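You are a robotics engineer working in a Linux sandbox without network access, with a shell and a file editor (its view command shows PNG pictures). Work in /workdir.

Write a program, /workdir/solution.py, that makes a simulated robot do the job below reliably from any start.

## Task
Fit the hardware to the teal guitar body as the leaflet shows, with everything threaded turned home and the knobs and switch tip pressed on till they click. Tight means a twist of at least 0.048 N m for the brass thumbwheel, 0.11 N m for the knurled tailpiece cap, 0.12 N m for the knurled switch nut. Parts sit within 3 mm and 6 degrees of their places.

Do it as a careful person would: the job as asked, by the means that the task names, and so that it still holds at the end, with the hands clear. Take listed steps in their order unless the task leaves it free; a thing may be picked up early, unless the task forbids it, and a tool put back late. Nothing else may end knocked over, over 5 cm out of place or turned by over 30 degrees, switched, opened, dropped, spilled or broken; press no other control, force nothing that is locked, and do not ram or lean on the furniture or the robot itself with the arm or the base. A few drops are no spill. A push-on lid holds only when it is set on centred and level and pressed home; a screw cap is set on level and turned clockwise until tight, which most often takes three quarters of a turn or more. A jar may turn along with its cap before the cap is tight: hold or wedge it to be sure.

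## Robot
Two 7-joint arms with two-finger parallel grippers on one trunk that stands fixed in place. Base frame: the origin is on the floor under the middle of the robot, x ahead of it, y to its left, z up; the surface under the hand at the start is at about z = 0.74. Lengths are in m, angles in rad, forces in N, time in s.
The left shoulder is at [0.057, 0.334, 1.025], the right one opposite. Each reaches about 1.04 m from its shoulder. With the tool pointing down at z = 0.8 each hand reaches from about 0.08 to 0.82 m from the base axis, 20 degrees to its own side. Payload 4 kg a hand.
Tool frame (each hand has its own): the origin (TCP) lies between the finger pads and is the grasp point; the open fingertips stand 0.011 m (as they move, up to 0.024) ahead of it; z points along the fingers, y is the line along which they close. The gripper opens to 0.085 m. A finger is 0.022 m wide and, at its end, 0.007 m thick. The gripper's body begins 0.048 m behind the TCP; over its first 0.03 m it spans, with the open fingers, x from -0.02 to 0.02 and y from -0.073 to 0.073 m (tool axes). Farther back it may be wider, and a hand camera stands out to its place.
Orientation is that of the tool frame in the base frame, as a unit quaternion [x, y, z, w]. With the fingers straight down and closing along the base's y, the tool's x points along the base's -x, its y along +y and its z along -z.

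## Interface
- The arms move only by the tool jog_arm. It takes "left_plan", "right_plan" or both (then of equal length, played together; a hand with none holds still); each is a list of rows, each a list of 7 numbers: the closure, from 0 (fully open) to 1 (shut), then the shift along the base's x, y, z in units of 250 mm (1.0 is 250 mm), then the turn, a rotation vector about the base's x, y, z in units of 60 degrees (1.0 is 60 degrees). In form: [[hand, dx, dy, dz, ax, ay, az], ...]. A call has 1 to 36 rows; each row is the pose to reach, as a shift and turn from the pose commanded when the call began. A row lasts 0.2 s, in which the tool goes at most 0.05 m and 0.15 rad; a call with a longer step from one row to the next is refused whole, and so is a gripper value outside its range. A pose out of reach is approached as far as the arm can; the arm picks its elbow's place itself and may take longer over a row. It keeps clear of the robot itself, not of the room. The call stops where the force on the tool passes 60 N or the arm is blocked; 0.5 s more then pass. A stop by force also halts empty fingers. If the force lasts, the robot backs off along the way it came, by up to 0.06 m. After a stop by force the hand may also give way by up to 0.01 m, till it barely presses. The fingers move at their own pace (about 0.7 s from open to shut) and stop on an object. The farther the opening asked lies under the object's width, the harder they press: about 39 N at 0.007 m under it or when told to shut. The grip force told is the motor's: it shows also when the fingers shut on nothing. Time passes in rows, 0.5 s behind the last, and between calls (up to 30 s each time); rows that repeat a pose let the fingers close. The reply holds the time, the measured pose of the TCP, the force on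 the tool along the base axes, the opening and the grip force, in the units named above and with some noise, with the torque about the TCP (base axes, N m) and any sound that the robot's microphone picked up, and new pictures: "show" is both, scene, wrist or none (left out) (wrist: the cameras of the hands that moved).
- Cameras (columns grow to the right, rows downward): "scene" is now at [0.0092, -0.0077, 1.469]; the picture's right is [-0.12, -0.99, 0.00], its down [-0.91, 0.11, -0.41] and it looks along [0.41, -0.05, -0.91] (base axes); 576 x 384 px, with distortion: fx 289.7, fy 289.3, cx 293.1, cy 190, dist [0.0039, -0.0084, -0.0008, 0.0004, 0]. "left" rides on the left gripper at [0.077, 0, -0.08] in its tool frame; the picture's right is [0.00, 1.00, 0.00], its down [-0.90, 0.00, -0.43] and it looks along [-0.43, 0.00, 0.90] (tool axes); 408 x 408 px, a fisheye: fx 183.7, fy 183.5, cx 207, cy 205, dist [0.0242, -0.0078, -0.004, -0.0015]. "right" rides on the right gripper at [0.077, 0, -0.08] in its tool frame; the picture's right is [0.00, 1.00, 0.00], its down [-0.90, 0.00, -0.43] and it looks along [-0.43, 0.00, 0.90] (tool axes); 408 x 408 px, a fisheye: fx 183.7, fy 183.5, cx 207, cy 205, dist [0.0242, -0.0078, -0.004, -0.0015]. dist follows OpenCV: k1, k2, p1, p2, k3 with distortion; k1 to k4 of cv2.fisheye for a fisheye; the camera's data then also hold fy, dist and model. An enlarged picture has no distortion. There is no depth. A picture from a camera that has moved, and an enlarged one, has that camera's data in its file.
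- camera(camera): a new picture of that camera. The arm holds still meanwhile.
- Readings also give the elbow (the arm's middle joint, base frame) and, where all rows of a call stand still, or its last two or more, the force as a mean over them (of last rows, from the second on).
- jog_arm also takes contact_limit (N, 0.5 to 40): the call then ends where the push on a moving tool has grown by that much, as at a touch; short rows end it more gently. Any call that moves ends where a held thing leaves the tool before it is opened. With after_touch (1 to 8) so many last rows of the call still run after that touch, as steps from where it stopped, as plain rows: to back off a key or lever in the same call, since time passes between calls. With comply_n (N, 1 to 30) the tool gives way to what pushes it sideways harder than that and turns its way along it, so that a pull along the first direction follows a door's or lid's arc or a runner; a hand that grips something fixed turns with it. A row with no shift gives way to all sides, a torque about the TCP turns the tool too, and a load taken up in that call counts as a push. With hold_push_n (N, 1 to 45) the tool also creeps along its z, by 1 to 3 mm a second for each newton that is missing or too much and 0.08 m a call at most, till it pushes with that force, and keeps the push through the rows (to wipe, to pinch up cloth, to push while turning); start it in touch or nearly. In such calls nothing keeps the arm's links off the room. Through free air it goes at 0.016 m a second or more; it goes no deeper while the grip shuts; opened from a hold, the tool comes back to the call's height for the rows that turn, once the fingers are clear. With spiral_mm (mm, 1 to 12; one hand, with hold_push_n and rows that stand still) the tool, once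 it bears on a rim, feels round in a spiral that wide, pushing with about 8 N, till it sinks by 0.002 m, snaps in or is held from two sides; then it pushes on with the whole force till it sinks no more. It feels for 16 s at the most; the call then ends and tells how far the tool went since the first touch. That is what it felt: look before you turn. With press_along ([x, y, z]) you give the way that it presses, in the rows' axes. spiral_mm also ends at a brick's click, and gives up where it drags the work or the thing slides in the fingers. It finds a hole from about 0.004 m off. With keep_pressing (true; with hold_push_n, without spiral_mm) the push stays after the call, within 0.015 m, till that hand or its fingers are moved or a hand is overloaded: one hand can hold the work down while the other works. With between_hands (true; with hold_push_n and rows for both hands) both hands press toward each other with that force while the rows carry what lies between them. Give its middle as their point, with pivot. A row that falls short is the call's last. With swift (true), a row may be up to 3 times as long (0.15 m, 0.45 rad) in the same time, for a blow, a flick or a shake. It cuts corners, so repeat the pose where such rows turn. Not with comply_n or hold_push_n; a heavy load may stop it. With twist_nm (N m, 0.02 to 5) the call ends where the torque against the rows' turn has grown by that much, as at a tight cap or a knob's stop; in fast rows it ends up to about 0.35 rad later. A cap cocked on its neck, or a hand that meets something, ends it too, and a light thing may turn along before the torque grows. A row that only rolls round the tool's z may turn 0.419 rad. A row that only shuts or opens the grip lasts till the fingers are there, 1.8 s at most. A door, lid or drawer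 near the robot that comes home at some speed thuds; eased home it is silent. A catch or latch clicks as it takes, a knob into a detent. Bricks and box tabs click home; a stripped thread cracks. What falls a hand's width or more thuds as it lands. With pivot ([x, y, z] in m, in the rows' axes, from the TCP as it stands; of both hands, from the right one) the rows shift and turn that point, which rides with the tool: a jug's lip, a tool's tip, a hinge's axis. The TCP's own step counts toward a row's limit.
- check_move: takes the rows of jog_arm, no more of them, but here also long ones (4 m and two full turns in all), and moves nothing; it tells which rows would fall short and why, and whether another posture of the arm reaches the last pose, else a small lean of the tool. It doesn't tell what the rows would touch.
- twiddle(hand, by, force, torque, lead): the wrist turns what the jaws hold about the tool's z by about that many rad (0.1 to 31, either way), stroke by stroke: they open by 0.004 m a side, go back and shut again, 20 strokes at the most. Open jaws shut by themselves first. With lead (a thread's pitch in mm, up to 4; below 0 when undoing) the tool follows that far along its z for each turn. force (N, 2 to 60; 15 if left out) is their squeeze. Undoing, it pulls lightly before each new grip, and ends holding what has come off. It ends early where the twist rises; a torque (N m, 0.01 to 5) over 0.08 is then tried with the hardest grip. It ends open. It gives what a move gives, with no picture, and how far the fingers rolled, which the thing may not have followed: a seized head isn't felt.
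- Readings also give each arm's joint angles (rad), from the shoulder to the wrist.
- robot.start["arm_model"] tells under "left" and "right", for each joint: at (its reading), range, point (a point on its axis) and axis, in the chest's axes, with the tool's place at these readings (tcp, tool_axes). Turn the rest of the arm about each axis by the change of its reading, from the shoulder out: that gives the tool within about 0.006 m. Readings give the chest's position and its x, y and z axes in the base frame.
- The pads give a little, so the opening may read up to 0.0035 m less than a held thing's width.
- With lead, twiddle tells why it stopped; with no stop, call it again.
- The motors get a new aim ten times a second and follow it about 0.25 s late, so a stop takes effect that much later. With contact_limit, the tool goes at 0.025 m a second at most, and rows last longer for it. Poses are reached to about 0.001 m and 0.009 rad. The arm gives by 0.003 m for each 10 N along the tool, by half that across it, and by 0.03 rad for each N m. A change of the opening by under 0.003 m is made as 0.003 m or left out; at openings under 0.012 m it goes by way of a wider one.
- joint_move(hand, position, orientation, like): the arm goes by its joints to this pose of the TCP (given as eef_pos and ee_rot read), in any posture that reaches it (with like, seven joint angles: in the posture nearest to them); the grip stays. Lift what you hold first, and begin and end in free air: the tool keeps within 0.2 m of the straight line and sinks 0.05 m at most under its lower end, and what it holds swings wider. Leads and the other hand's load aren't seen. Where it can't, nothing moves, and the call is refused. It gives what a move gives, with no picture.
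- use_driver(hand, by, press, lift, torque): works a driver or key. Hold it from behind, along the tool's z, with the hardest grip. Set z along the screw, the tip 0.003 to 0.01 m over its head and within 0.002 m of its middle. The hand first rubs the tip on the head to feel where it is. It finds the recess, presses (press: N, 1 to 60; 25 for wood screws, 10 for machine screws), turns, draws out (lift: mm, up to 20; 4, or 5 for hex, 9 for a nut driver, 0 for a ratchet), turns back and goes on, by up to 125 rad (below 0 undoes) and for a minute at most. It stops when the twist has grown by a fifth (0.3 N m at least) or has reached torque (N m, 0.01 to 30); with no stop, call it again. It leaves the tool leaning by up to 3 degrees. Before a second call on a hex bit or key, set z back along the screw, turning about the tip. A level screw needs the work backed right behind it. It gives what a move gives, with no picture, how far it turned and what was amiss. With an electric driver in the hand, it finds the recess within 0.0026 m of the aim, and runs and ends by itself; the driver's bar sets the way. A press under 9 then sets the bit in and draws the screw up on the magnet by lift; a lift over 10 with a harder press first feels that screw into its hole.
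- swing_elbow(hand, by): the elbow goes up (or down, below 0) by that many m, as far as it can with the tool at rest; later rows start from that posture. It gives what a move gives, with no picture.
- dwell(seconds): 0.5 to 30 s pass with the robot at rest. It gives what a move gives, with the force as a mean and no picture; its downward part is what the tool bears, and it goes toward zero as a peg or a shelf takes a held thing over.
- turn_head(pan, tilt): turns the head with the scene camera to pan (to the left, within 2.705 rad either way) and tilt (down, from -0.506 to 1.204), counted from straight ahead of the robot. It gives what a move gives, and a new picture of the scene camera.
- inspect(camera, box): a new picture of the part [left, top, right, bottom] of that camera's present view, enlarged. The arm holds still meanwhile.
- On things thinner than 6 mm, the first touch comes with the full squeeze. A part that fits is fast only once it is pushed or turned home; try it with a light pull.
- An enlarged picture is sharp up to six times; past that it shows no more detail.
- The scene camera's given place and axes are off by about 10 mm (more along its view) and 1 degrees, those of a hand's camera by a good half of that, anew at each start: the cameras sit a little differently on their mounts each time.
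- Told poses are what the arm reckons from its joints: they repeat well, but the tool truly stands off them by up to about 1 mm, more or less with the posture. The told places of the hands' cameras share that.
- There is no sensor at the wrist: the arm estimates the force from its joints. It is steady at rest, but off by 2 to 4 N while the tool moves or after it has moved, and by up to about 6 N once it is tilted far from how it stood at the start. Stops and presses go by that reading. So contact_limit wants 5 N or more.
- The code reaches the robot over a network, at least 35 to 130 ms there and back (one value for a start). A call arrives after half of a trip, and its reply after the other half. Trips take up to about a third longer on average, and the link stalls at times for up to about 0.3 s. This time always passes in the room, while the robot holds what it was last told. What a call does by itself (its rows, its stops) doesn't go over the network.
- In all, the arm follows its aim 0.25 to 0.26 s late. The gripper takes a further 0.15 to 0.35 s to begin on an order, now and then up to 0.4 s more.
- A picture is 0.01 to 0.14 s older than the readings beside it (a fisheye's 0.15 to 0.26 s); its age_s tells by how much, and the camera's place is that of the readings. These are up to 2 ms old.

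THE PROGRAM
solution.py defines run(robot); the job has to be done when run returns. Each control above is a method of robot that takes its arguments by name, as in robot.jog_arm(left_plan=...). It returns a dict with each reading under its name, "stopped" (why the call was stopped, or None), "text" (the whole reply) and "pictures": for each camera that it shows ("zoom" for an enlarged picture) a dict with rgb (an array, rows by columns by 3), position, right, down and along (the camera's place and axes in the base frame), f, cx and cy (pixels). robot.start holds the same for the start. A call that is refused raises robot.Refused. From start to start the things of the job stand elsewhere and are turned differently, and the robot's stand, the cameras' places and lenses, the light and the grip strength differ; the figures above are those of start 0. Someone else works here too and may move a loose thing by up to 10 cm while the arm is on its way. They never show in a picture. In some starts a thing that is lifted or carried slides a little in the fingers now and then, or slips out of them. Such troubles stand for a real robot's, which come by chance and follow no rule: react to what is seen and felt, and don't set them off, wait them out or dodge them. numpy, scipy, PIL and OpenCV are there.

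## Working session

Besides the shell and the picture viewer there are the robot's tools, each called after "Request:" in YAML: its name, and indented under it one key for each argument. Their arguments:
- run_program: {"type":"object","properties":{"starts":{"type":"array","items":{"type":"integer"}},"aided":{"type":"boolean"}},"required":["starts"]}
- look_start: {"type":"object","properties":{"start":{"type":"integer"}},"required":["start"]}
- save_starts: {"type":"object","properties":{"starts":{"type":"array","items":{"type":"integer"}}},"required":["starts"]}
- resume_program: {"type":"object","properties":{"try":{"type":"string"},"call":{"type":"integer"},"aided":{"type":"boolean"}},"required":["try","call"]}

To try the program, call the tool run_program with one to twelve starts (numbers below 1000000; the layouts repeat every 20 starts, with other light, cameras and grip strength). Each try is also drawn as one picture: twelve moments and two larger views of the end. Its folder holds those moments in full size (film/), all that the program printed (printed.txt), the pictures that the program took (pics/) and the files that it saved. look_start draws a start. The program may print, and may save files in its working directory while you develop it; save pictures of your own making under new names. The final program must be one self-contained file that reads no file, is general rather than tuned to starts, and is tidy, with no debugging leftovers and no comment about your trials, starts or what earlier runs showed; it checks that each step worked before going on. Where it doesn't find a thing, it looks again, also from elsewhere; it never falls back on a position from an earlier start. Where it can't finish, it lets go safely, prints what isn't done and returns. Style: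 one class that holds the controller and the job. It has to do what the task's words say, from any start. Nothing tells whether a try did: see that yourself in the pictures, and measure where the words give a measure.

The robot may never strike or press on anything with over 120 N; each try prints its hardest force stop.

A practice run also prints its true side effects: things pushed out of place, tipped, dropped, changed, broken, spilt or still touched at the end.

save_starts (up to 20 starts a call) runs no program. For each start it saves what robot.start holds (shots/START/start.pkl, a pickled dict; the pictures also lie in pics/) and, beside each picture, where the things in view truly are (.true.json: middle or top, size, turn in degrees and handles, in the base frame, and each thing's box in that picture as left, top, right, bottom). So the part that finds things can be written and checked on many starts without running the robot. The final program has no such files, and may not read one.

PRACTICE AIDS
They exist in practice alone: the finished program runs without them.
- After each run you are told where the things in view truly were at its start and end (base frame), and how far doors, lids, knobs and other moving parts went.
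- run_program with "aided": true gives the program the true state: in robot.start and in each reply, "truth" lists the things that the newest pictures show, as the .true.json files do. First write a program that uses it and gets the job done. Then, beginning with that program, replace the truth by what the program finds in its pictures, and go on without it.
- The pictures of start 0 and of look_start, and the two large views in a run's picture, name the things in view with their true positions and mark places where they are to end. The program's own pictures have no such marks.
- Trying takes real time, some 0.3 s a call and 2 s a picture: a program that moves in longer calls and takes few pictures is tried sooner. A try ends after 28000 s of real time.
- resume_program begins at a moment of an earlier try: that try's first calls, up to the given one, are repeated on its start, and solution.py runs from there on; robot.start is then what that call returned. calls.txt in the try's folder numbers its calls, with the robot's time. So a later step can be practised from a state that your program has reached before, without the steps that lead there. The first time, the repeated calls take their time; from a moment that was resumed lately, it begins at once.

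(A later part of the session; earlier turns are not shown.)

```bash
cd /workdir && cat src/fit.py src/find.py
```

```text
# ---------------------------------------------------------------- fitting models to pictures
#
# A sighting holds a view, edge samples of a model, and the chain of poses that carries the samples into the
# camera's frame. A link of the chain is a fixed pose or the name of one that is sought.

def chained(chain, sought):
    T = np.eye(4)
    for link in chain:
        T = T @ (sought[link] if isinstance(link, str) else link)
    return T


def behind_boxes(boxes, eye, points):
    ray = points - eye
    ray = np.where(np.abs(ray) < 1e-9, 1e-9, ray)[:, None]
    a, b = (boxes[:, 0] - eye) / ray, (boxes[:, 1] - eye) / ray
    enter, leave = np.minimum(a, b).max(axis=2), np.maximum(a, b).min(axis=2)
    return ((enter < leave) & (enter < 0.995) & (leave > 0)).any(axis=1)


def sight(view, solids, T, chain=("thing",), step=1.5, others=()):
    """The edges of solids at pose T that this view can show, as a sighting of the poses in `chain`."""
    eye = apply(inverse(T), view.camera[:3, 3])
    points, tangents = all_edges(solids, eye, step)
    keep = in_frame(view.lens, project(view.lens, apply(inverse(view.camera) @ T, points)), -30)
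    points, tangents = points[keep], tangents[keep]
    keep = ~hidden(solids, points, eye)
    for other, at in others:
        M = inverse(at) @ T
        keep &= ~hidden(other, apply(M, points), apply(M, eye), margin=0.3)
    M = inverse(view.tool) @ T
    keep &= ~behind_boxes(gripper_boxes(view.width), apply(M, eye), apply(M, points))
    return Record(view=view, points=points[keep], tangents=tangents[keep], chain=[inverse(view.camera), *chain])


def image_edges(view, M, points, tangents):
    """The samples in the camera's frame, their pixels, the edges' normals there, and which of them can be used."""
    seen = apply(M, points)
    pixels = project(view.lens, seen)
    run = project(view.lens, seen + 0.1 * tangents @ M[:3, :3].T) - pixels
    length = np.linalg.norm(run, axis=1)
    usable = in_frame(view.lens, pixels, 4) & (seen[:, 2] > 20)
    usable &= length > 0.03 * view.lens.fx / np.linalg.norm(seen, axis=1)
    return seen, pixels, run[:, ::-1] * (1, -1) / np.maximum(length, 1e-9)[:, None], usable


def edge_terms(sighting, M, reach):
    """For each usable sample: where it is, how its pixel follows it, how far off its edge lies, and a weight."""
    view = sighting.view
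    seen, pixels, normals, usable = image_edges(view, M, sighting.points, sighting.tangents)
    if usable.sum() < 3:
        return None
    seen, pixels, normals = seen[usable], pixels[usable], normals[usable]
    slope = np.column_stack([((project(view.lens, seen + d) - pixels) * normals).sum(axis=1) / 0.01 for d in 0.01 * np.eye(3)])
    scale = np.linalg.norm(slope, axis=1)
    span = np.maximum(reach * scale, 1.5)
    strength, offset = edge_strength(view, pixels, normals, int(min(np.median(span), 40)) + 1)
    best = np.arange(len(seen)), (strength ** 2 * np.exp(-0.5 * (offset / (0.6 * span[:, None])) ** 2)).argmax(axis=1)
    miss, strength = offset[best], strength[best]
    return Record(seen=seen, slope=slope, miss=miss, usable=usable,
                  weight=strength ** 2 / (1 + (miss / (0.35 * span)) ** 2) ** 2,
                  support=np.minimum(1.25 * strength, 1) * np.exp(-0.5 * (miss / np.maximum(0.4 * scale, 1.0)) ** 2))


def adjust(sightings, sought, priors, reaches):
    """Moves the sought poses till the models' edges lie on those in the pictures, looking less far each round.

    `priors` gives for each of them a pose and its spread along and about that pose's own axes.
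    """
    sought = dict(sought)
    column = {name: slice(6 * i, 6 * i + 6) for i, name in enumerate(priors)}
    for reach in reaches:
        A, b = np.zeros((6 * len(priors),) * 2), np.zeros(6 * len(priors))
        for name, (centre, spread) in priors.items():
            stiffness = np.diag(1 / np.square(spread)) if np.ndim(spread) == 1 else spread
            A[column[name], column[name]] += stiffness
            b[column[name]] += stiffness @ twist_of(inverse(sought[name]) @ centre)
        for s in sightings:
            terms = edge_terms(s, chained(s.chain, sought), reach)
            if terms is None:
                continue
            J = np.zeros((len(terms.miss), len(b)))
            for i, link in enumerate(s.chain):
                if isinstance(link, str) and link in column:
                    M = chained(s.chain[:i + 1], sought)
                    slope = terms.slope @ M[:3, :3]
                    J[:, column[link]] = np.c_[slope, np.cross(apply(inverse(M), terms.seen), slope)]
            weight = terms.weight / max(1.0, reach ** 2)
            A += J.T @ (J * weight[:, None])
            b += J.T @ (weight * terms.miss)
        step = np.linalg.solve(A, b)
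        for name in priors:
            sought[name] = sought[name] @ pose(step[column[name]][:3], step[column[name]][3:])
    return sought


def support(sightings, sought):
    """The share of the models' edges that the pictures bear out."""
    terms = [edge_terms(s, chained(s.chain, sought), 0.6) for s in sightings]
    found = [t.support for t in terms if t is not None]
    return float(np.concatenate(found).sum() / max(sum(map(len, found)), 20)) if found else 0.0


def edge_field(view, angle, tolerance):
    """How strongly each pixel has an edge with its normal at `angle` within `tolerance` pixels."""
    if not hasattr(view, "field"):
        gx, gy = (cv2.Sobel(view.image, cv2.CV_32F, *d) / 8 for d in ((1, 0), (0, 1)))
        c, s = (cv2.GaussianBlur(v.sum(axis=2), (0, 0), 1.0) for v in (gx * gx - gy * gy, 2 * gx * gy))
        power = np.hypot(c, s) + 1e-6
        level = np.sqrt(power)
        ridge = level > 0.8 * cv2.dilate(level, np.ones((3, 3), np.uint8))
        clear = np.maximum(level - 0.8 * view.grain - 0.5, 0) * ridge
        view.field = c / power, s / power, clear / (clear + 1.5 + view.grain)
    c, s, clear = view.field
    field = clear * np.clip(2.2 * (c * math.cos(2 * angle) + s * math.sin(2 * angle)) - 1.0, 0, 1)
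    size = 2 * max(int(round(tolerance)), 1) + 1
    field = cv2.dilate(field.astype(np.float32), cv2.getStructuringElement(cv2.MORPH_ELLIPSE, (size, size)))
    return cv2.blur(field, (size // 2 * 2 - 1,) * 2)


def best_move(sightings, sought, name, turns, shifts, tolerance):
    """Tries every turn with every shift on one sought pose, in its own axes, and gives the best."""
    scores = np.zeros((len(turns), len(shifts)))
    for s in sightings:
        distance = np.linalg.norm(apply(chained(s.chain, sought), s.points), axis=1).mean() if len(s.points) else 1e9
        fields = np.stack([edge_field(s.view, k * math.pi / 8, tolerance * s.view.lens.fx / distance) for k in range(8)])
        lead = chained(s.chain[:[isinstance(link, str) and link == name for link in s.chain].index(True) + 1], sought)
        for i, turn in enumerate(turns):
            M = chained(s.chain, {**sought, name: sought[name] @ turn})
            seen, _, normals, _ = image_edges(s.view, M, s.points, s.tangents)
            bins = np.round(np.arctan2(normals[:, 1], normals[:, 0]) * 8 / math.pi).astype(int) % 8
            pixels = project(s.view.lens, (seen + (shifts @ lead[:3, :3].T)[:, None]).astype(np.float32))
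            u, v = np.clip(np.round(pixels), 0, np.array(s.view.lens.size) - 1).astype(int).transpose(2, 0, 1)
            scores[i] += (fields[bins, v, u] * in_frame(s.view.lens, pixels)).sum(axis=1)
    i, j = np.unravel_index(scores.argmax(), scores.shape)
    return sought[name] @ shift(*shifts[j]) @ turns[i]


def lattice(x, y, z, step):
    axes = [step * np.arange(-int(n / step), int(n / step) + 1) for n in (x, y, z)]
    return np.stack(np.meshgrid(*axes), axis=-1).reshape(-1, 3)




# ---------------------------------------------------------------- searching the bench
#
# A chart lays pictures from several places flat on the bench. An edge at some height falls on the same spot
# from all of them only in the chart's layer for that height.

MARGIN = 60


def chart_of(views, low, high, level):
    low, size = np.floor(low) - MARGIN, np.ceil(np.subtract(high, low)).astype(int) + 2 * MARGIN
    x, y = np.meshgrid(*(low[i] + np.arange(2 * size[i], dtype=np.float32) / 2 for i in (0, 1)), indexing="ij")
    ground, stations = np.dstack([x, y, np.full_like(x, level)]), {}
    for view in views:
        M = inverse(view.camera)
        rows, columns = np.nonzero(in_frame(view.lens, project(view.lens, apply(M, ground[::16, ::16]))))
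        if not len(rows):
            continue
        part = tuple(slice(max(16 * v.min() - 16, 0), 16 * v.max() + 32) for v in (rows, columns))
        pixels = project(view.lens, apply(M, ground[part]))
        flat, seen = Record(image=sample(view.image, pixels), grain=view.grain), in_frame(view.lens, pixels, 4)
        fields = stations.setdefault(view.stop, (view.camera[:3, 3], np.zeros((8, *size), np.float32)))[1]
        for k in range(8):
            field = (edge_field(flat, -k * math.pi / 8, 2) * seen)[::2, ::2]
            kept = fields[k, part[0].start // 2:, part[1].start // 2:][:field.shape[0], :field.shape[1]]
            np.maximum(kept, field, out=kept)
    for _, fields in stations.values():
        fields -= 0.6 * np.stack([cv2.GaussianBlur(f, (0, 0), 4) for f in fields])
    return Record(low=low, size=size, level=level, stations=list(stations.values()), layers={})


def layer(chart, z):
    if z not in chart.layers:
        total = np.zeros((8, *chart.size), np.float32)
        for eye, fields in chart.stations:
            scale = (eye[2] - chart.level) / (eye[2] - z)
            x, y = (eye[:2] - chart.low) * (1 - scale)
            for k in range(8):
                total[k] += cv2.warpAffine(fields[k], np.array([[scale, 0, y], [0, scale, x]]), tuple(chart.size[::-1]),
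                                           flags=cv2.INTER_LINEAR | cv2.WARP_INVERSE_MAP)
        chart.layers[z] = (total * (120 / len(chart.stations))).astype(np.int8)
    return chart.layers[z]


def match(chart, points, tangents, margin):
    """For each spot of the chart, how well it shows these edges when they are shifted there."""
    rows, columns = chart.size - 2 * margin
    total = np.zeros((rows, columns), np.int16)
    bins = np.round(np.arctan2(tangents[:, 1], tangents[:, 0]) * 8 / math.pi).astype(int) % 8
    for (i, j), z, k in zip(np.round(points[:, :2]).astype(int) + margin, np.round(points[:, 2] / 2) * 2, bins):
        total += layer(chart, z)[k, i:i + rows, j:j + columns]
    return total * np.float32(1 / (120 * len(points)))


def best_matches(chart, points, tangents, turns, count, apart, margin=np.array([MARGIN, MARGIN])):
    best, which = np.full(chart.size - 2 * margin, -1, np.float32), np.zeros(chart.size - 2 * margin, int)
    for n, M in enumerate(turns):
        score = match(chart, apply(M, points), tangents @ M[:3, :3].T, margin)
        np.putmask(which, score > best, n)
        np.maximum(best, score, out=best)
    found = []
    for _ in range(count):
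        i, j = np.unravel_index(best.argmax(), best.shape)
        found.append(shift(*(chart.low + margin + (i, j))) @ turns[which[i, j]])
        cv2.circle(best, (int(j), int(i)), int(apart), -1, -1)
    return found


def middle_of(kind, T):
    return apply(T, (0, 0, kind.height / 2))


def outline_of(kind, T):
    """Points on a part's outer edges."""
    return apply(T, np.vstack([rim_samples(s, k, 3.0)[0] for s in kind.solids if not s.hollow for k in range(len(s.z))]))


def tilt_of(T):
    return math.acos(min(1.0, max(-1.0, T[2, 2])))


def resting(kind, tilt):
    """A part tipped about its length, with its middle over the origin and its lowest point at height 0."""
    T = spin(x=math.radians(tilt)) @ shift(z=-kind.height / 2)
    return shift(z=-outline_of(kind, T)[:, 2].min()) @ T


def seen_from_above(kind, T, count=56):
    """The nearly level edges that a part shows from above."""
    eye = apply(inverse(T), (0, 0, 2000))
    points, tangents = all_edges(kind.solids, eye, 1.0)
    keep = ~hidden(kind.solids, points, eye, -0.4) & (np.abs(tangents @ T[2, :3]) < 0.6)
    pick = np.unique(np.linspace(0, keep.sum() - 1, count).astype(int))
    return apply(T, points[keep][pick]), tangents[keep][pick] @ T[:3, :3].T


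def candidates(chart, kind, tilt, floors, count):
    """The likeliest places for a kind of part in one way of resting."""
    rest = resting(kind, tilt)
    points, tangents = seen_from_above(kind, rest)
    span = 180 if not kind.round else 360 if tilt % 180 else 1
    turns = [shift(z=z) @ spin(z=a) for z in floors for a in np.radians(np.arange(0, span, 15 if kind.round else 3))]
    return [T @ rest for T in best_matches(chart, points, tangents, turns, count, max(kind.half[1], 6))]


def showing(views, kind, T):
    """From each place, the view that shows a part best, and another if it is cut off in that."""
    points, ranked = outline_of(kind, T), {}
    for view in views:
        seen = apply(inverse(view.camera), points)
        share, sharpness = in_frame(view.lens, project(view.lens, seen)).mean(), view.lens.fx / max(seen[0, 2], 1)
        if share > 0.2 and sharpness > 0.7:
            ranked.setdefault(view.stop, []).append((share * sharpness, share, view))
    ranked = [sorted(some, key=lambda entry: -entry[0]) for some in ranked.values()]
    return [entry[2] for some in ranked for entry in some[:1 if some[0][1] > 0.85 else 2]]


def fit_part(kind, T, views, level=False, reaches=(3, 2.2, 1.5, 1, 0.7), others=()):
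    """A part's pose fitted to views from where it is roughly known, and how well they bear it out."""
    centre = shift(*middle_of(kind, T))
    link, found = inverse(centre) @ T, {"thing": centre}
    spread = np.array([4, 4, 1, 3e-4, 3e-4, 0.1] if level else [4, 4, 4, 0.2, 0.2, 0.1])
    stiffness = np.diag(spread ** -2.0)
    if kind.round:
        stiffness[3:, 3:] += 1e6 * np.outer(T[:3, 2], T[:3, 2])
    for some in (reaches[:2], reaches[2:]):
        seen = [sight(view, kind.solids, found["thing"] @ link, ("thing", link), 1.2 if kind.round else 2.5, others)
                for view in views]
        found = adjust(seen, found, {"thing": (centre, stiffness)}, some)
    return found["thing"] @ link, support(seen, found)


def colour_of(kind, T, views):
    """A part's red, green and blue in the view that shows it with the least glare."""
    points = lattice(*kind.half, kind.height / 2, kind.half[1] / 7) + (0, 0, kind.height / 2)
    points = apply(T, points[inside(kind.solids, points, -0.7)][::3])
    colours = [np.full(3, 255.0)]
    for view in views:
        pixels = project(view.lens, apply(inverse(view.camera), points))
        if in_frame(view.lens, pixels).mean() > 0.2:
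            colours.append(np.median(sample(view.image, pixels[in_frame(view.lens, pixels)]), axis=0))
    return min(colours, key=sum) + 1


def off_colour(kind, colour):
    """From 0 if a colour suits a kind of part, to 1 if it can't be one."""
    (low, high), value = np.array(TONES[kind.tone]).T, np.array([colour[0] / 250, *(colour[1:] / colour[0])])
    return float(min(np.maximum(np.maximum(low - value, value - high), 0).sum() / 0.15, 1))


def lying_level(kind, T, tilt, floor):
    """The pose nearest to T in which a part rests squarely on a floor."""
    way = heading(T[:3, 2]) + math.pi / 2 if 0 < tilt < 180 else heading(T[:3, 0])
    return shift(*middle_of(kind, T)[:2], floor) @ spin(z=way) @ resting(kind, tilt)


def settle(kind, T, views, floors, others=()):
    """Fits a part from each way in which it may be resting near T: the best pose and its support."""
    tilt = min(kind.rests, key=lambda rest: abs(rest - math.degrees(tilt_of(T))))
    tries = [(T, False)] + [(lying_level(kind, T, tilt, floor), True) for floor in floors if tilt != TIPPED]
    if not kind.round:
        middle = shift(*middle_of(kind, T)[:2], floors[0] + kind.height / 2 + 5)
        flat = inverse(middle) @ lying_level(kind, T, tilt, floors[0] + 5)
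        tries += [(middle @ spin(0.15 * math.cos(a), 0.15 * math.sin(a)) @ flat, False) for a in np.arange(8) * math.pi / 4]
    fits = [(*fit_part(kind, start, views, level, others=others), level) for start, level in tries]
    return max(fits, key=lambda fit: fit[1] + 0.04 * fit[2])[:2]


def overlap(a, b):
    """Whether two parts cover some of the same bench."""
    hulls = [cv2.convexHull(np.float32(outline_of(p.kind, p.pose)[:, :2])) for p in (a, b)]
    return cv2.intersectConvexConvex(*hulls)[0] > 0.2 * min(map(cv2.contourArea, hulls))


def find_parts(chart, views, wanted, floors, known=(), barred=lambda p: False):
    """Picks out the wanted kinds of part in a chart, clear of the known ones."""
    pool = []
    for kind in {kind.name: kind for kind in wanted}.values():
        levels = floors + [floors[0] + STAND_HEIGHT + BOARD_HEIGHT] * (kind.height < 7) + [floors[0] + 4] * (not kind.round)
        for tilt in kind.rests:
            for T in candidates(chart, kind, tilt, levels, 10 if kind.round else 5):
                part, near = Record(kind=kind, pose=T), showing(views, kind, T)
                if near and not barred(middle_of(kind, T)) and off_colour(kind, colour_of(kind, T, near)) < 1:
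                    part.pose, part.support = fit_part(kind, T, near)
                    part.doubt = 0.4 * off_colour(kind, colour_of(kind, part.pose, near)) + 0.04 * (tilt > 0) + 0.12 * (tilt == 180) - kind.bonus
                    part.levels, part.settled = levels, False
                    pool.append(part)
    found, wanted = [], [kind.name for kind in wanted]
    while pool:
        part = max(pool, key=lambda p: p.support - p.doubt + 0.15 * (not p.settled))
        if not part.settled:
            part.pose, part.support = settle(part.kind, part.pose, showing(views, part.kind, part.pose), part.levels)
            part.settled = True
            continue
        if part.support - part.doubt < 0.38:
            break
        pool = [p for p in pool if p is not part]
        if not any(overlap(part, other) for other in known):
            found.append(part)
            wanted.remove(part.kind.name)
            pool = [p for p in pool if p.kind.name in wanted and not overlap(p, part)]
    return found


def find_board(chart, views, table):
    points, tangents = rim_samples(BOARD[0], 1, 6.0)
    turns = [shift(z=table) @ spin(z=a) for a in np.radians(np.arange(-7, 7.1, 0.7))]
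    T = best_matches(chart, points, tangents, turns, 1, 1, np.array([176, 124]))[0]
    seen = [sight(view, BOARD, T, step=4.0) for view in views]
    found = adjust(seen, {"thing": T}, {"thing": (T, [4, 4, 2, 1e-5, 1e-5, 0.02])}, (2, 1.5, 1, 0.7))
    return found["thing"], support(seen, found)


def prism(points, berth=0.0):
    return cv2.convexHull(np.float32(points[:, :2]))[:, 0], points[:, 2].max(), berth


def between_pads(kind, T):
    """A part's pose in the tool's frame once the pads have squared and centred it."""
    middle, axes = middle_of(kind, T) * (1, 0, 1), T[:3, :3]
    if kind.round:
        turn = np.cross(axes[:, 2], axes[:, 2] * (1, 0, 1))
    else:
        face = axes[:, np.abs(axes[1]).argmax()]
        turn = np.cross(face, (0, np.sign(face[1]), 0))
    return placed(pose(turn=turn) @ T, middle) @ shift(z=-kind.height / 2)
```

```bash
cd /workdir && cat src/motion.py src/see.py src/grasp.py
```

```text
# ---------------------------------------------------------------- the robot

HANDS = ("left", "right")
SIDE = {"left": 1, "right": -1}
SHOULDER = {"left": np.array([57.0, 334.0]), "right": np.array([57.0, -334.0])}
DOWN = spin(x=math.pi)
FULL_OPEN = 85.0
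CAMERA_MOUNT = shift(77, 0, -80) @ spin(y=-0.4451) @ spin(z=math.pi / 2)


def upright(p, yaw=0.0, lean=0.0):
    """The tool pointing down at p, its camera toward `yaw`; a lean above 0 brings the camera lower."""
    return placed(spin(z=yaw) @ spin(y=lean) @ DOWN, p)


def split_yaw(T):
    """A tool's yaw, and the turn that then tips it from straight down."""
    q = Rotation.from_matrix((T @ DOWN)[:3, :3]).as_quat()
    yaw = wrap(2 * math.atan2(q[2], q[3]))
    return yaw, turn_of(spin(z=-yaw) @ T @ DOWN)


def bearing(hand, p):
    return heading(p[:2] - SHOULDER[hand])


class Setback(Exception):
    """A step didn't come out as it should."""


class GuitarJob:
    def __init__(self, robot):
        self.robot = robot
        self.state = robot.start
        self.closure = dict.fromkeys(HANDS, 0.0)
        self.fisheye = {h: lens_of(robot.start["pictures"][h]) for h in HANDS}
        self.correction = {h: np.eye(4) for h in HANDS}
        self.moved_at = -1.0
        self.bias = {h: np.zeros(3) for h in HANDS}
        self.aim, self.held = dict.fromkeys(HANDS), dict.fromkeys(HANDS)
        self.table = 740.0
        self.body = shift(470, 40, self.table + BODY_HEIGHT)
        self.boards, self.fixtures, self.parts = [], [], []
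        self.seats = leaflet_steps()

    # ------------------------------------------------------------ moving

    def call(self, name, **arguments):
        self.state = getattr(self.robot, name)(**arguments)
        self.moved_at = self.state["time"]
        return self.state

    def tool(self, hand):
        T = shift(*(1000 * np.array(self.state[hand + "_eef_pos"]) + self.bias[hand]))
        T[:3, :3] = Rotation.from_quat(self.state[hand + "_ee_rot"]).as_matrix()
        return T

    def width(self, hand):
        return 1000 * self.state[hand + "_width"]

    def force(self, hand):
        return np.array(self.state[hand + "_ft_force"])

    def aimed(self, hand):
        """The pose last commanded. In touch with something the tool stands off it; in free air it doesn't."""
        return self.tool(hand) if self.aim[hand] is None else self.aim[hand]

    def jog(self, hand, poses, **options):
        start = self.aimed(hand)
        rows = [[self.closure[hand], *((T[:3, 3] - start[:3, 3]) / 250), *(turn_of(T @ inverse(start)) * 3 / math.pi)]
                for T in poses]
        self.aim[hand] = None
        return self.call("jog_arm", **{hand + "_plan": rows}, **options)

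    def feel(self, hand, goal, step=2.5, limit=6.0):
        """Goes straight toward a pose, slowly, till something pushes back. Tells how far short the tool stays."""
        start = self.aimed(hand)
        way, turn = goal[:3, 3] - start[:3, 3], turn_of(goal @ inverse(start))
        count = min(max(math.ceil(norm(way) / step), math.ceil(norm(turn) / 0.03), 1), 36)
        poses = [placed(pose(turn=turn * t) @ start, start[:3, 3] + way * t) for t in (np.arange(count) + 1) / count]
        if self.jog(hand, poses, contact_limit=limit)["stopped"]:
            share = (self.tool(hand)[:3, 3] - start[:3, 3]) @ way / max(way @ way, 1e-6)
            self.aim[hand] = placed(pose(turn=turn * share) @ start, start[:3, 3] + way * share)
        else:
            self.aim[hand] = goal
        return float((goal[:3, 3] - self.tool(hand)[:3, 3]) @ way / max(norm(way), 1e-6))

    def path(self, hand, goals, pace):
        """Eased rows through the goals, turning the way round that keeps the wrist off its stops."""
        here = self.aimed(hand)
        yaw, tip = split_yaw(here)
        wound = bearing(hand, here[:3, 3]) - SIDE[hand] * self.state[hand + "_joint angles"][6]
        knots = [np.r_[here[:3, 3], wound + wrap(yaw - wound), tip]]
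        for T in goals:
            yaw, tip = split_yaw(T)
            middle = bearing(hand, T[:3, 3])
            near = abs(wrap(yaw - knots[-1][3])) < 0.3
            centre = knots[-1][3] if near else middle
            knots.append(np.r_[T[:3, 3], centre + wrap(yaw - centre), tip])
        knots = np.array(knots)
        steps = np.diff(knots, axis=0)
        cost = np.maximum(np.linalg.norm(steps[:, :3], axis=1) / (47 * pace), np.linalg.norm(steps[:, 3:], axis=1) / 0.135)
        marks = np.r_[0, np.cumsum(cost + 1e-6)]
        count = math.ceil(marks[-1] + 0.9) if marks[-1] > 0.3 else 1
        speeds = np.minimum(1, 0.55 * np.minimum(np.arange(count) + 1, count - np.arange(count)))
        along = np.cumsum(speeds) / speeds.sum() * marks[-1]
        between = np.column_stack([np.interp(along, marks, column) for column in knots.T])
        return [placed(spin(z=k[3]) @ pose(turn=k[4:]) @ DOWN, k[:3]) for k in between]

    def move(self, hand, *goals, pace=1.0):
        poses = self.path(hand, goals, pace)
        while poses:
            here = self.aimed(hand)
            count = next((i for i, T in enumerate(poses[:36]) if norm(turn_of(T @ inverse(here))) > 2.8), 36)
            reply = self.jog(hand, poses[:count])
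            if reply["stopped"]:
                raise Setback(f"the {hand} arm was stopped: {reply['stopped']}")
            poses = poses[count:]

    def set_opening(self, hand, width):
        self.closure[hand] = float(np.clip(1 - width / FULL_OPEN, 0, 1))
        return self.call("jog_arm", **{hand + "_plan": [[self.closure[hand]] + [0] * 6]})

    def rest(self, seconds=0.5):
        self.state = self.robot.dwell(seconds=seconds)

    # ------------------------------------------------------------ looking

    def camera(self, hand):
        return self.tool(hand) @ CAMERA_MOUNT @ inverse(self.correction[hand])

    def look(self, hand, points=None, margin=8.0):
        """A picture from a hand's camera at rest, enlarged to the points if any are given."""
        if self.state["time"] - self.moved_at < 0.4:
            self.rest()
        if points is None:
            picture = self.robot.camera(camera=hand)["pictures"][hand]
        else:
            seen = apply(inverse(self.camera(hand)), np.atleast_2d(points))
            pixels = np.clip(project(self.fisheye[hand], seen), 0, self.fisheye[hand].size)
            pad = margin * self.fisheye[hand].fx / np.linalg.norm(seen, axis=1).min()
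            half = max(np.ptp(pixels, axis=0).max() / 2 + pad, 34)
            middle = np.clip((pixels.min(axis=0) + pixels.max(axis=0)) / 2, half, np.array(self.fisheye[hand].size) - half)
            box = [int(round(v)) for v in (*(middle - half), *(middle + half))]
            picture = self.robot.inspect(camera=hand, box=box)["pictures"]["zoom"]
        image, grain = prepare(picture["rgb"])
        told = camera_pose(picture)
        tool = told @ inverse(CAMERA_MOUNT)
        self.bias[hand] += tool[:3, 3] - self.tool(hand)[:3, 3]
        return Record(hand=hand, stop=self.moved_at, told=told, tool=tool, camera=told @ inverse(self.correction[hand]),
                      width=self.width(hand), lens=lens_of(picture), rgb=picture["rgb"], image=image, grain=grain)

    def note(self, *words):
        pass

    def show(self, *things):
        pass

    def station(self, hand, eye, yaw=0.0, lean=0.0):
        """The tool's pose that puts the hand's camera at `eye`."""
        T = upright((0, 0, 0), yaw, lean)
        return placed(T, np.array(eye, float) - apply(T, CAMERA_MOUNT[:3, 3]))

    def glimpse_body(self, view):
        """Lays the body's outline over what is teal in a wide picture: its pose and how well it fits."""
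        cell, camera = 4.0, view.camera
        x, y = np.meshgrid(np.arange(100, 1000, cell), np.arange(-600, 600, cell), indexing="ij")
        pixels = project(view.lens, apply(inverse(camera), np.dstack([x, y, np.full(x.shape, self.table + 38)])))
        r, g, b = (sample(view.image, pixels) + 3).transpose(2, 0, 1)
        teal = np.clip((g / r - 1.15) / 0.25, 0, 1) * (b < 1.2 * g) * in_frame(view.lens, pixels)
        best = 0.0, None
        for yaw in np.radians(np.arange(0, 360, 3)):
            corners = apply(spin(z=yaw), np.c_[OUTLINE, 0 * OUTLINE[:, 0]])[:, 1::-1] / cell + 65
            shape = cv2.fillPoly(np.zeros((131, 131), np.float32), [np.int32(corners * 16)], 1.0, shift=4)
            template = (2 * shape - cv2.dilate(shape, np.ones((11, 11), np.uint8))) / shape.sum()
            match = cv2.filter2D(teal.astype(np.float32), -1, template, borderType=cv2.BORDER_CONSTANT)
            i = np.unravel_index(match.argmax(), match.shape)
            if match[i] > best[0]:
                best = match[i], shift(x[i], y[i], self.table + BODY_HEIGHT) @ spin(z=yaw)
        return best

    def find_body(self, hand):
        for eye in ((480, 40, 1150), (420, 200, 1180), (420, -120, 1180), (620, 40, 1180)):
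            self.move(hand, self.station(hand, eye))
            share, T = self.glimpse_body(self.look(hand))
            if share > 0.55:
                self.body = T
                return
        raise Setback("the guitar body wasn't found")

    def calibrate(self, hand):
        """Finds how the camera truly sits on the hand, from its own fingers and from the body's fittings."""
        fingers, views = [], []
        stops = (((55, -60, 230), 0.0, 85), ((110, 110, 290), 0.0, 50), ((-20, 50, 200), -0.9 * SIDE[hand], 16))
        for i, (eye, yaw, width) in enumerate(stops):
            self.closure[hand] = 1 - width / FULL_OPEN
            self.move(hand, self.station(hand, apply(self.body, eye), yaw))
            self.rest(1.0)
            points, tangents = finger_edges(self.width(hand))
            view = self.look(hand, apply(self.tool(hand), points), 12)
            fingers.append(Record(view=view, points=points, tangents=tangents, chain=["camera", inverse(CAMERA_MOUNT)]))
            for x, y, half in ((0, -105, 72), (-40, 5, 72), (-45, 122, 82)):
                views.append((self.look(hand, apply(self.body, (x, y, 0)), half), f"stop {i}"))
        priors = {"camera": (np.eye(4), [8] * 3 + [0.012] * 3)}
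        found = {"camera": best_move(fingers, {"camera": np.eye(4)}, "camera", [np.eye(4)], lattice(15, 15, 18, 1.5), 1.0)}
        found = adjust(fingers, found, priors, (2, 1.5, 1, 0.7, 0.5))
        self.correction[hand] = found["camera"]

        def sightings():
            for view, _ in views:
                view.camera = view.told @ inverse(found["camera"])
            seen = [sight(view, BODY, found["body"], step=2.0) for view, _ in views]
            for s, (view, stop) in zip(seen, views):
                s.chain = ["camera", inverse(view.told), stop, "body"]
            return seen

        found.update({stop: np.eye(4) for _, stop in views}, body=self.body)
        turns = [spin(z=a) for a in np.radians(np.arange(-4.5, 4.6, 1.5))]
        found["body"] = best_move(sightings(), found, "body", turns, lattice(15, 15, 6, 3.0), 2.0)
        priors["body"] = (found["body"], [5, 5, 5, 1e-4, 1e-4, 0.05])
        found = adjust(fingers + sightings(), found, priors, (5, 4, 3, 2, 2, 1.5))
        priors.update({stop: (np.eye(4), [0.1] * 3 + [1e-6] * 3) for _, stop in views})
        seen = sightings()
        found = adjust(fingers + seen, found, priors, (1.5, 1, 0.7, 0.5, 0.5))
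        self.note("calibrated", hand, twist_of(found["camera"]) * [1, 1, 1, 200, 200, 200], twist_of(found["body"]), support(fingers, found), support(seen, found), [found[f"stop {i}"][:3, 3] for i in range(3)])
        if min(support(fingers, found), support(seen, found)) < 0.35:
            raise Setback(f"the {hand} camera couldn't be calibrated")
        self.correction[hand], self.body = found["camera"], found["body"]
        self.table = self.body[2, 3] - BODY_HEIGHT

    def survey(self, hand, low, high, height=370.0, tile=175.0):
        """Enlarged pictures of a rectangle of the bench from three places above it."""
        low, high = np.array(low, float), np.array(high, float)
        counts = np.ceil((high - low) / tile - 0.05).astype(int)
        size, views = (high - low) / counts, []
        for dx, dy in ((20, -95), (20, 95), (-60, 0)):
            self.move(hand, self.station(hand, (*((low + high) / 2 + (dx, dy)), self.table + height)))
            for cell in np.ndindex(*counts):
                corners = [(*(low + size * np.add(cell, c)), self.table + 12) for c in np.ndindex(2, 2)]
                views.append(self.look(hand, corners, 3))
        return views

    def park(self, hand):
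        self.move(hand, upright((380, self.body[1, 3] * 0.5 + SIDE[hand] * 440, self.table + 280)))

    # ------------------------------------------------------------ keeping clear

    def prisms(self, skip):
        """What stands on the bench: outlines, their heights, and the extra berth that each is given."""
        found = [prism(apply(T, rim_samples(BOARD[0], 1, 40)[0])) for T in self.boards] + self.fixtures
        found.append((apply(self.body, np.c_[OUTLINE, 0 * OUTLINE[:, 0]])[:, :2], self.body[2, 3], 3.0))
        found += [prism(apply(self.body, rim_samples(s, 1, 4)[0] * (1, 1, 0) + UP * s.z[-1]), 2.0) for s in FITTINGS]
        return found + [prism(outline_of(part.kind, part.pose)) for part in self.parts if part not in skip]

    def headroom(self, clouds, margin, skip=()):
        """How high each cloud of points stands over whatever is on the bench within `margin` of it."""
        spots = np.vstack(clouds)[:, :2]
        low = spots.min(axis=0)
        relief = np.full(np.ceil(spots.max(axis=0) - low).astype(int) + 1, self.table, np.float32)
        for outline, top, berth in sorted(self.prisms(skip), key=lambda entry: entry[1]):
            corners = [np.int32((outline - low)[:, ::-1] * 8)]
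            cv2.fillPoly(relief, corners, float(top), shift=3)
            cv2.polylines(relief, corners, True, float(top), max(int(2 * (margin + berth)), 1), shift=3)
        return np.array([(cloud[:, 2] - relief[tuple(np.round(cloud[:, :2] - low).astype(int).T)]).min() for cloud in clouds])

    def bulk(self, hand):
        """Points on a hand and on what it holds, in the tool's frame."""
        skin, held = gripper_skin(self.opening(hand)), self.held[hand]
        return skin if held is None else np.vstack([skin, outline_of(held.kind, held.in_hand)])

    def opening(self, hand):
        return self.width(hand) if self.held[hand] else FULL_OPEN * (1 - self.closure[hand])

    def raised(self, hand, T, room, margin=8.0):
        """T, or as far above it as gives the hand and its load that much room below."""
        return shift(z=max(room - self.headroom([apply(T, self.bulk(hand))], margin, [self.held[hand]])[0], 0)) @ T

    def travel(self, hand, goal):
        """Goes up, across and down to a pose, over all that stands on the way."""
        here, bulk = self.aimed(hand), self.bulk(hand)
        floor = max(here[2, 3], goal[2, 3])
        ends = [placed(T, (*T[:2, 3], floor)) for T in (here, goal)]
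        clouds = [apply(T, bulk[::3]) for T in ends + self.path(hand, ends, 0.4)[::2] if abs(T[2, 3] - floor) < 1]
        far = norm(goal[:2, 3] - here[:2, 3]) > 130 or norm(turn_of(goal @ inverse(here))) > 0.2
        rise = max((30 if far else 12) - self.headroom(clouds, 20 if far else 8, [self.held[hand]]).min(), 0)
        self.move(hand, *(shift(z=rise) @ T for T in ends), goal)

    def choose(self, hand, options, skip):
        """The cheapest of some poses of the tool in which the hand fits among the things, open as wide as each says."""
        skins = {w: gripper_skin(w) for option in options for w in option.widths}
        clouds = [np.vstack([apply(option.tool, skins[w]) for w in option.widths]) for option in options]
        cramp = np.full(len(options), np.inf)
        for margin, cost in ((0.5, 6), (1.5, 3), (3, 1), (6, 0)):
            cramp[self.headroom(clouds, margin, skip) > -0.3] = cost
        wound = np.array([abs(wrap(split_yaw(o.tool)[0] - bearing(hand, o.tool[:3, 3]))) for o in options])
        costs = cramp + [option.cost for option in options] + 0.3 * wound + 8 * np.maximum(wound - 2.0, 0)
        return options[costs.argmin()] if np.isfinite(costs.min()) else None

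    # ------------------------------------------------------------ picking up

    def views_round(self, hand, points, yaw, margin=8.0):
        """Enlarged views of some points from two places, the tool pointing down with that yaw."""
        middle, views = (points.min(axis=0) + points.max(axis=0)) / 2, []
        for offset in ((-105, 50, 110), (-65, -50, 110)):
            self.travel(hand, self.raised(hand, upright(middle + apply(spin(z=yaw), offset), yaw), 15))
            views.append(self.look(hand, points, margin))
        return views

    def plan_grasp(self, hand, part):
        kind, (height, span) = part.kind, GRIPS[part.kind.name]
        ways = ([(a, span, 0, 0.0) for a in np.arange(24) * math.pi / 12] if kind.round else
                [(a, span, x, abs(x) / 8) for a in (0, math.pi) for x in (0, 8, -8, 16, -16)]
                + [(a, 2 * kind.half[0] - 0.4, 0, 2.5) for a in (math.pi / 2, -math.pi / 2) if kind.half[0] < 36])
        options = []
        for angle, width, along, cost in ways:
            for higher in (0, 1, 2.5, 4, 6):
                if height + higher < kind.height - 2.4:
                    tool = part.pose @ shift(along, 0, height + higher + tip_reach(width)) @ spin(z=angle) @ DOWN
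                    aslant = 12 * abs(tool[2, 1]) * kind.round + 2 * max(-tool[2, 0], 0)
                    options += [Record(tool=tool, widths=(width + 2 * gap, width), cost=cost + aslant + 0.6 * higher + more)
                                for gap, more in ((5, 0), (2.2, 1.5))]
        grasp = self.choose(hand, options, [part])
        if grasp is None:
            raise Setback(f"there is no room for the fingers at the {kind.name}")
        return grasp

    def examine(self, hand, part, yaw):
        """Looks at a loose part closely and brings its pose up to date."""
        kind = part.kind
        views = self.views_round(hand, outline_of(kind, part.pose), yaw, 10)
        pose, fit = settle(kind, part.pose, views, self.floors(kind))
        self.note("examined", kind.name, middle_of(kind, pose), middle_of(kind, pose) - middle_of(kind, part.pose), "tilt", math.degrees(tilt_of(pose)), "fit", fit)
        self.show("examine", views, [(kind.solids, pose)])
        if fit < 0.4:
            raise Setback(f"the {kind.name} isn't where it was seen")
        part.pose = pose
        return views

    def floors(self, kind):
        return [self.table + z for z in [0, BOARD_HEIGHT] + [BOARD_HEIGHT + STAND_HEIGHT] * (kind.height < 7)]

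    def pick(self, hand, part):
        kind = part.kind
        grasp = self.plan_grasp(hand, part)
        self.closure[hand] = 1 - grasp.widths[0] / FULL_OPEN
        views = self.examine(hand, part, split_yaw(grasp.tool)[0])
        grasp = self.plan_grasp(hand, part)
        self.closure[hand] = 1 - grasp.widths[0] / FULL_OPEN
        self.travel(hand, self.raised(hand, shift(z=kind.height - GRIPS[kind.name][0] + 8) @ grasp.tool, 5, 3))
        views.append(self.look(hand, outline_of(kind, part.pose), 10))
        pose, fit = fit_part(kind, part.pose, views, tilt_of(part.pose) < 0.01, (1.5, 1.2, 1, 0.7, 0.5))
        last = support([sight(views[-1], kind.solids, pose)], {"thing": pose})
        self.note("hover", middle_of(kind, pose) - middle_of(kind, part.pose), "fit", fit, last, "yaw", split_yaw(grasp.tool)[0], "cost", grasp.cost, grasp.widths)
        self.show("hover", views, [(kind.solids, pose)])
        if last < 0.3:
            raise Setback(f"the {kind.name} has moved")
        goal, part.pose = pose @ inverse(part.pose) @ grasp.tool, pose
        short = self.feel(hand, goal, 4)
        self.note("down", short, twist_of(inverse(goal) @ self.tool(hand)) * [1, 1, 1, 57, 57, 57])
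        if short > 2:
            raise Setback(f"the fingers met something above the {kind.name}")
        before = self.tool(hand)
        self.set_opening(hand, grasp.widths[1] - (4 if kind is PAD else 8))
        self.note("gripped", self.width(hand), self.state[hand + "_grasp_force"], twist_of(inverse(before) @ self.tool(hand)) * [1, 1, 1, 57, 57, 57], self.force(hand))
        part.in_hand = between_pads(kind, inverse(self.tool(hand)) @ part.pose)
        self.held[hand] = part
        self.move(hand, shift(z=20) @ goal, pace=0.3)
        self.note("lifted", self.width(hand), self.state[hand + "_grasp_force"])

    # ------------------------------------------------------------ setting in place

    def plan_entry(self, hand, seat):
        """The turn about its place with which the held part leaves the hand most room."""
        part, width = self.held[hand], self.width(hand)
        options = []
        for angle in np.arange(0, 2 * math.pi, math.pi / 12 if part.kind.round else math.pi):
            tool = self.body @ seat.pose @ spin(z=angle) @ inverse(part.in_hand)
            above = max(self.body[2, 3] + 0.5 - apply(tool, gripper_skin(width))[:, 2].min(), 0)
            options.append(Record(tool=shift(z=above) @ tool, widths=(width + 8, width), angle=angle, cost=0, above=above))
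        return self.choose(hand, options, [part] + [s.part for s in self.seats if s.part and (s.pose[:2, 3] == seat.pose[:2, 3]).all()]) or options[0]

    def fit_body(self, views, spot, radius, others=()):
        """The body's pose as the features round one spot on it give it, and how well the views bear it out."""
        centre = self.body @ shift(*spot[:2])
        link, found = inverse(centre) @ self.body, {"body": centre}
        for reaches in ((2.5, 2, 1.5), (1, 0.7, 0.5)):
            seen = [sight(view, BODY, found["body"] @ link, ("body", link), 1.0, others) for view in views]
            for s in seen:
                near = np.linalg.norm(s.points[:, :2] - spot[:2], axis=1) < radius
                s.points, s.tangents = s.points[near], s.tangents[near]
            found = adjust(seen, found, {"body": (centre, [3, 3, 1, 1e-5, 1e-5, 0.01])}, reaches)
        return found["body"] @ link, support(seen, found)

    def fit_held(self, hand, view, loose=1.0):
        """The held part's pose in the hand as one view gives it, and how well that bears it out."""
        part = self.held[hand]
        centre = shift(*middle_of(part.kind, part.in_hand))
        link, found = inverse(centre) @ part.in_hand, {"held": centre}
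        spread = np.array([1, 0.3, 0.3, 0.003, 0.02, 1e-4 if part.kind.round else 0.005]) * loose
        for reaches in ((2, 1.5), (1, 0.7, 0.5)):
            seen = [sight(view, part.kind.solids, view.tool @ found["held"] @ link, (view.tool, "held", link), 1.0)]
            found = adjust(seen, found, {"held": (centre, spread)}, reaches)
        return found["held"] @ link, support(seen, found)

    def fitted(self):
        return [(seat.kind.solids, seat.part.pose) for seat in self.seats if seat.part]

    def line_up(self, hand, seat):
        """Brings the held part just over its place. Gives the tool's pose with the part home."""
        part, kind, spot = self.held[hand], seat.kind, seat.pose[:3, 3]
        entry = self.plan_entry(hand, seat)
        region = apply(self.body @ shift(*spot[:2]), lattice(kind.half[0] + 3, kind.half[1] + 3, 0, 2) [::7])
        region = np.vstack([region, region + UP * seat.entry])
        views = self.views_round(hand, region, split_yaw(entry.tool)[0], 8)
        body, fit = self.fit_body(views, spot, 60, self.fitted())
        self.note("target", apply(body, spot) - apply(self.body, spot), math.degrees(turn_of(body @ inverse(self.body))[2]), "fit", fit, "yaw", split_yaw(entry.tool)[0])
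        self.body = body
        top = max([seat.entry] + [s.z[-1] for s in FITTINGS if norm(s.at - spot[:2]) < 3])
        home = self.body @ seat.pose @ spin(z=entry.angle)
        self.travel(hand, shift(z=top + 8 - spot[2]) @ home @ inverse(part.in_hand))
        views.append(self.look(hand, np.vstack([region, outline_of(kind, self.tool(hand) @ part.in_hand)]), 8))
        in_hand, held_fit = self.fit_held(hand, views[-1])
        self.note("in hand", middle_of(kind, part.in_hand), middle_of(kind, in_hand) - middle_of(kind, part.in_hand), np.degrees(turn_of(in_hand @ inverse(part.in_hand))), "fit", held_fit, "w", self.width(hand))
        part.in_hand = in_hand
        carried = [(kind.solids, views[-1].tool @ in_hand)]
        body, fit = self.fit_body(views, spot, 60, self.fitted() + carried)
        self.note("target", apply(body, spot) - apply(self.body, spot), "fit", fit)
        self.body = body
        self.show("target", views, [(BODY, body)] + carried)
        return self.body @ seat.pose @ spin(z=entry.angle) @ inverse(part.in_hand), entry.above
```

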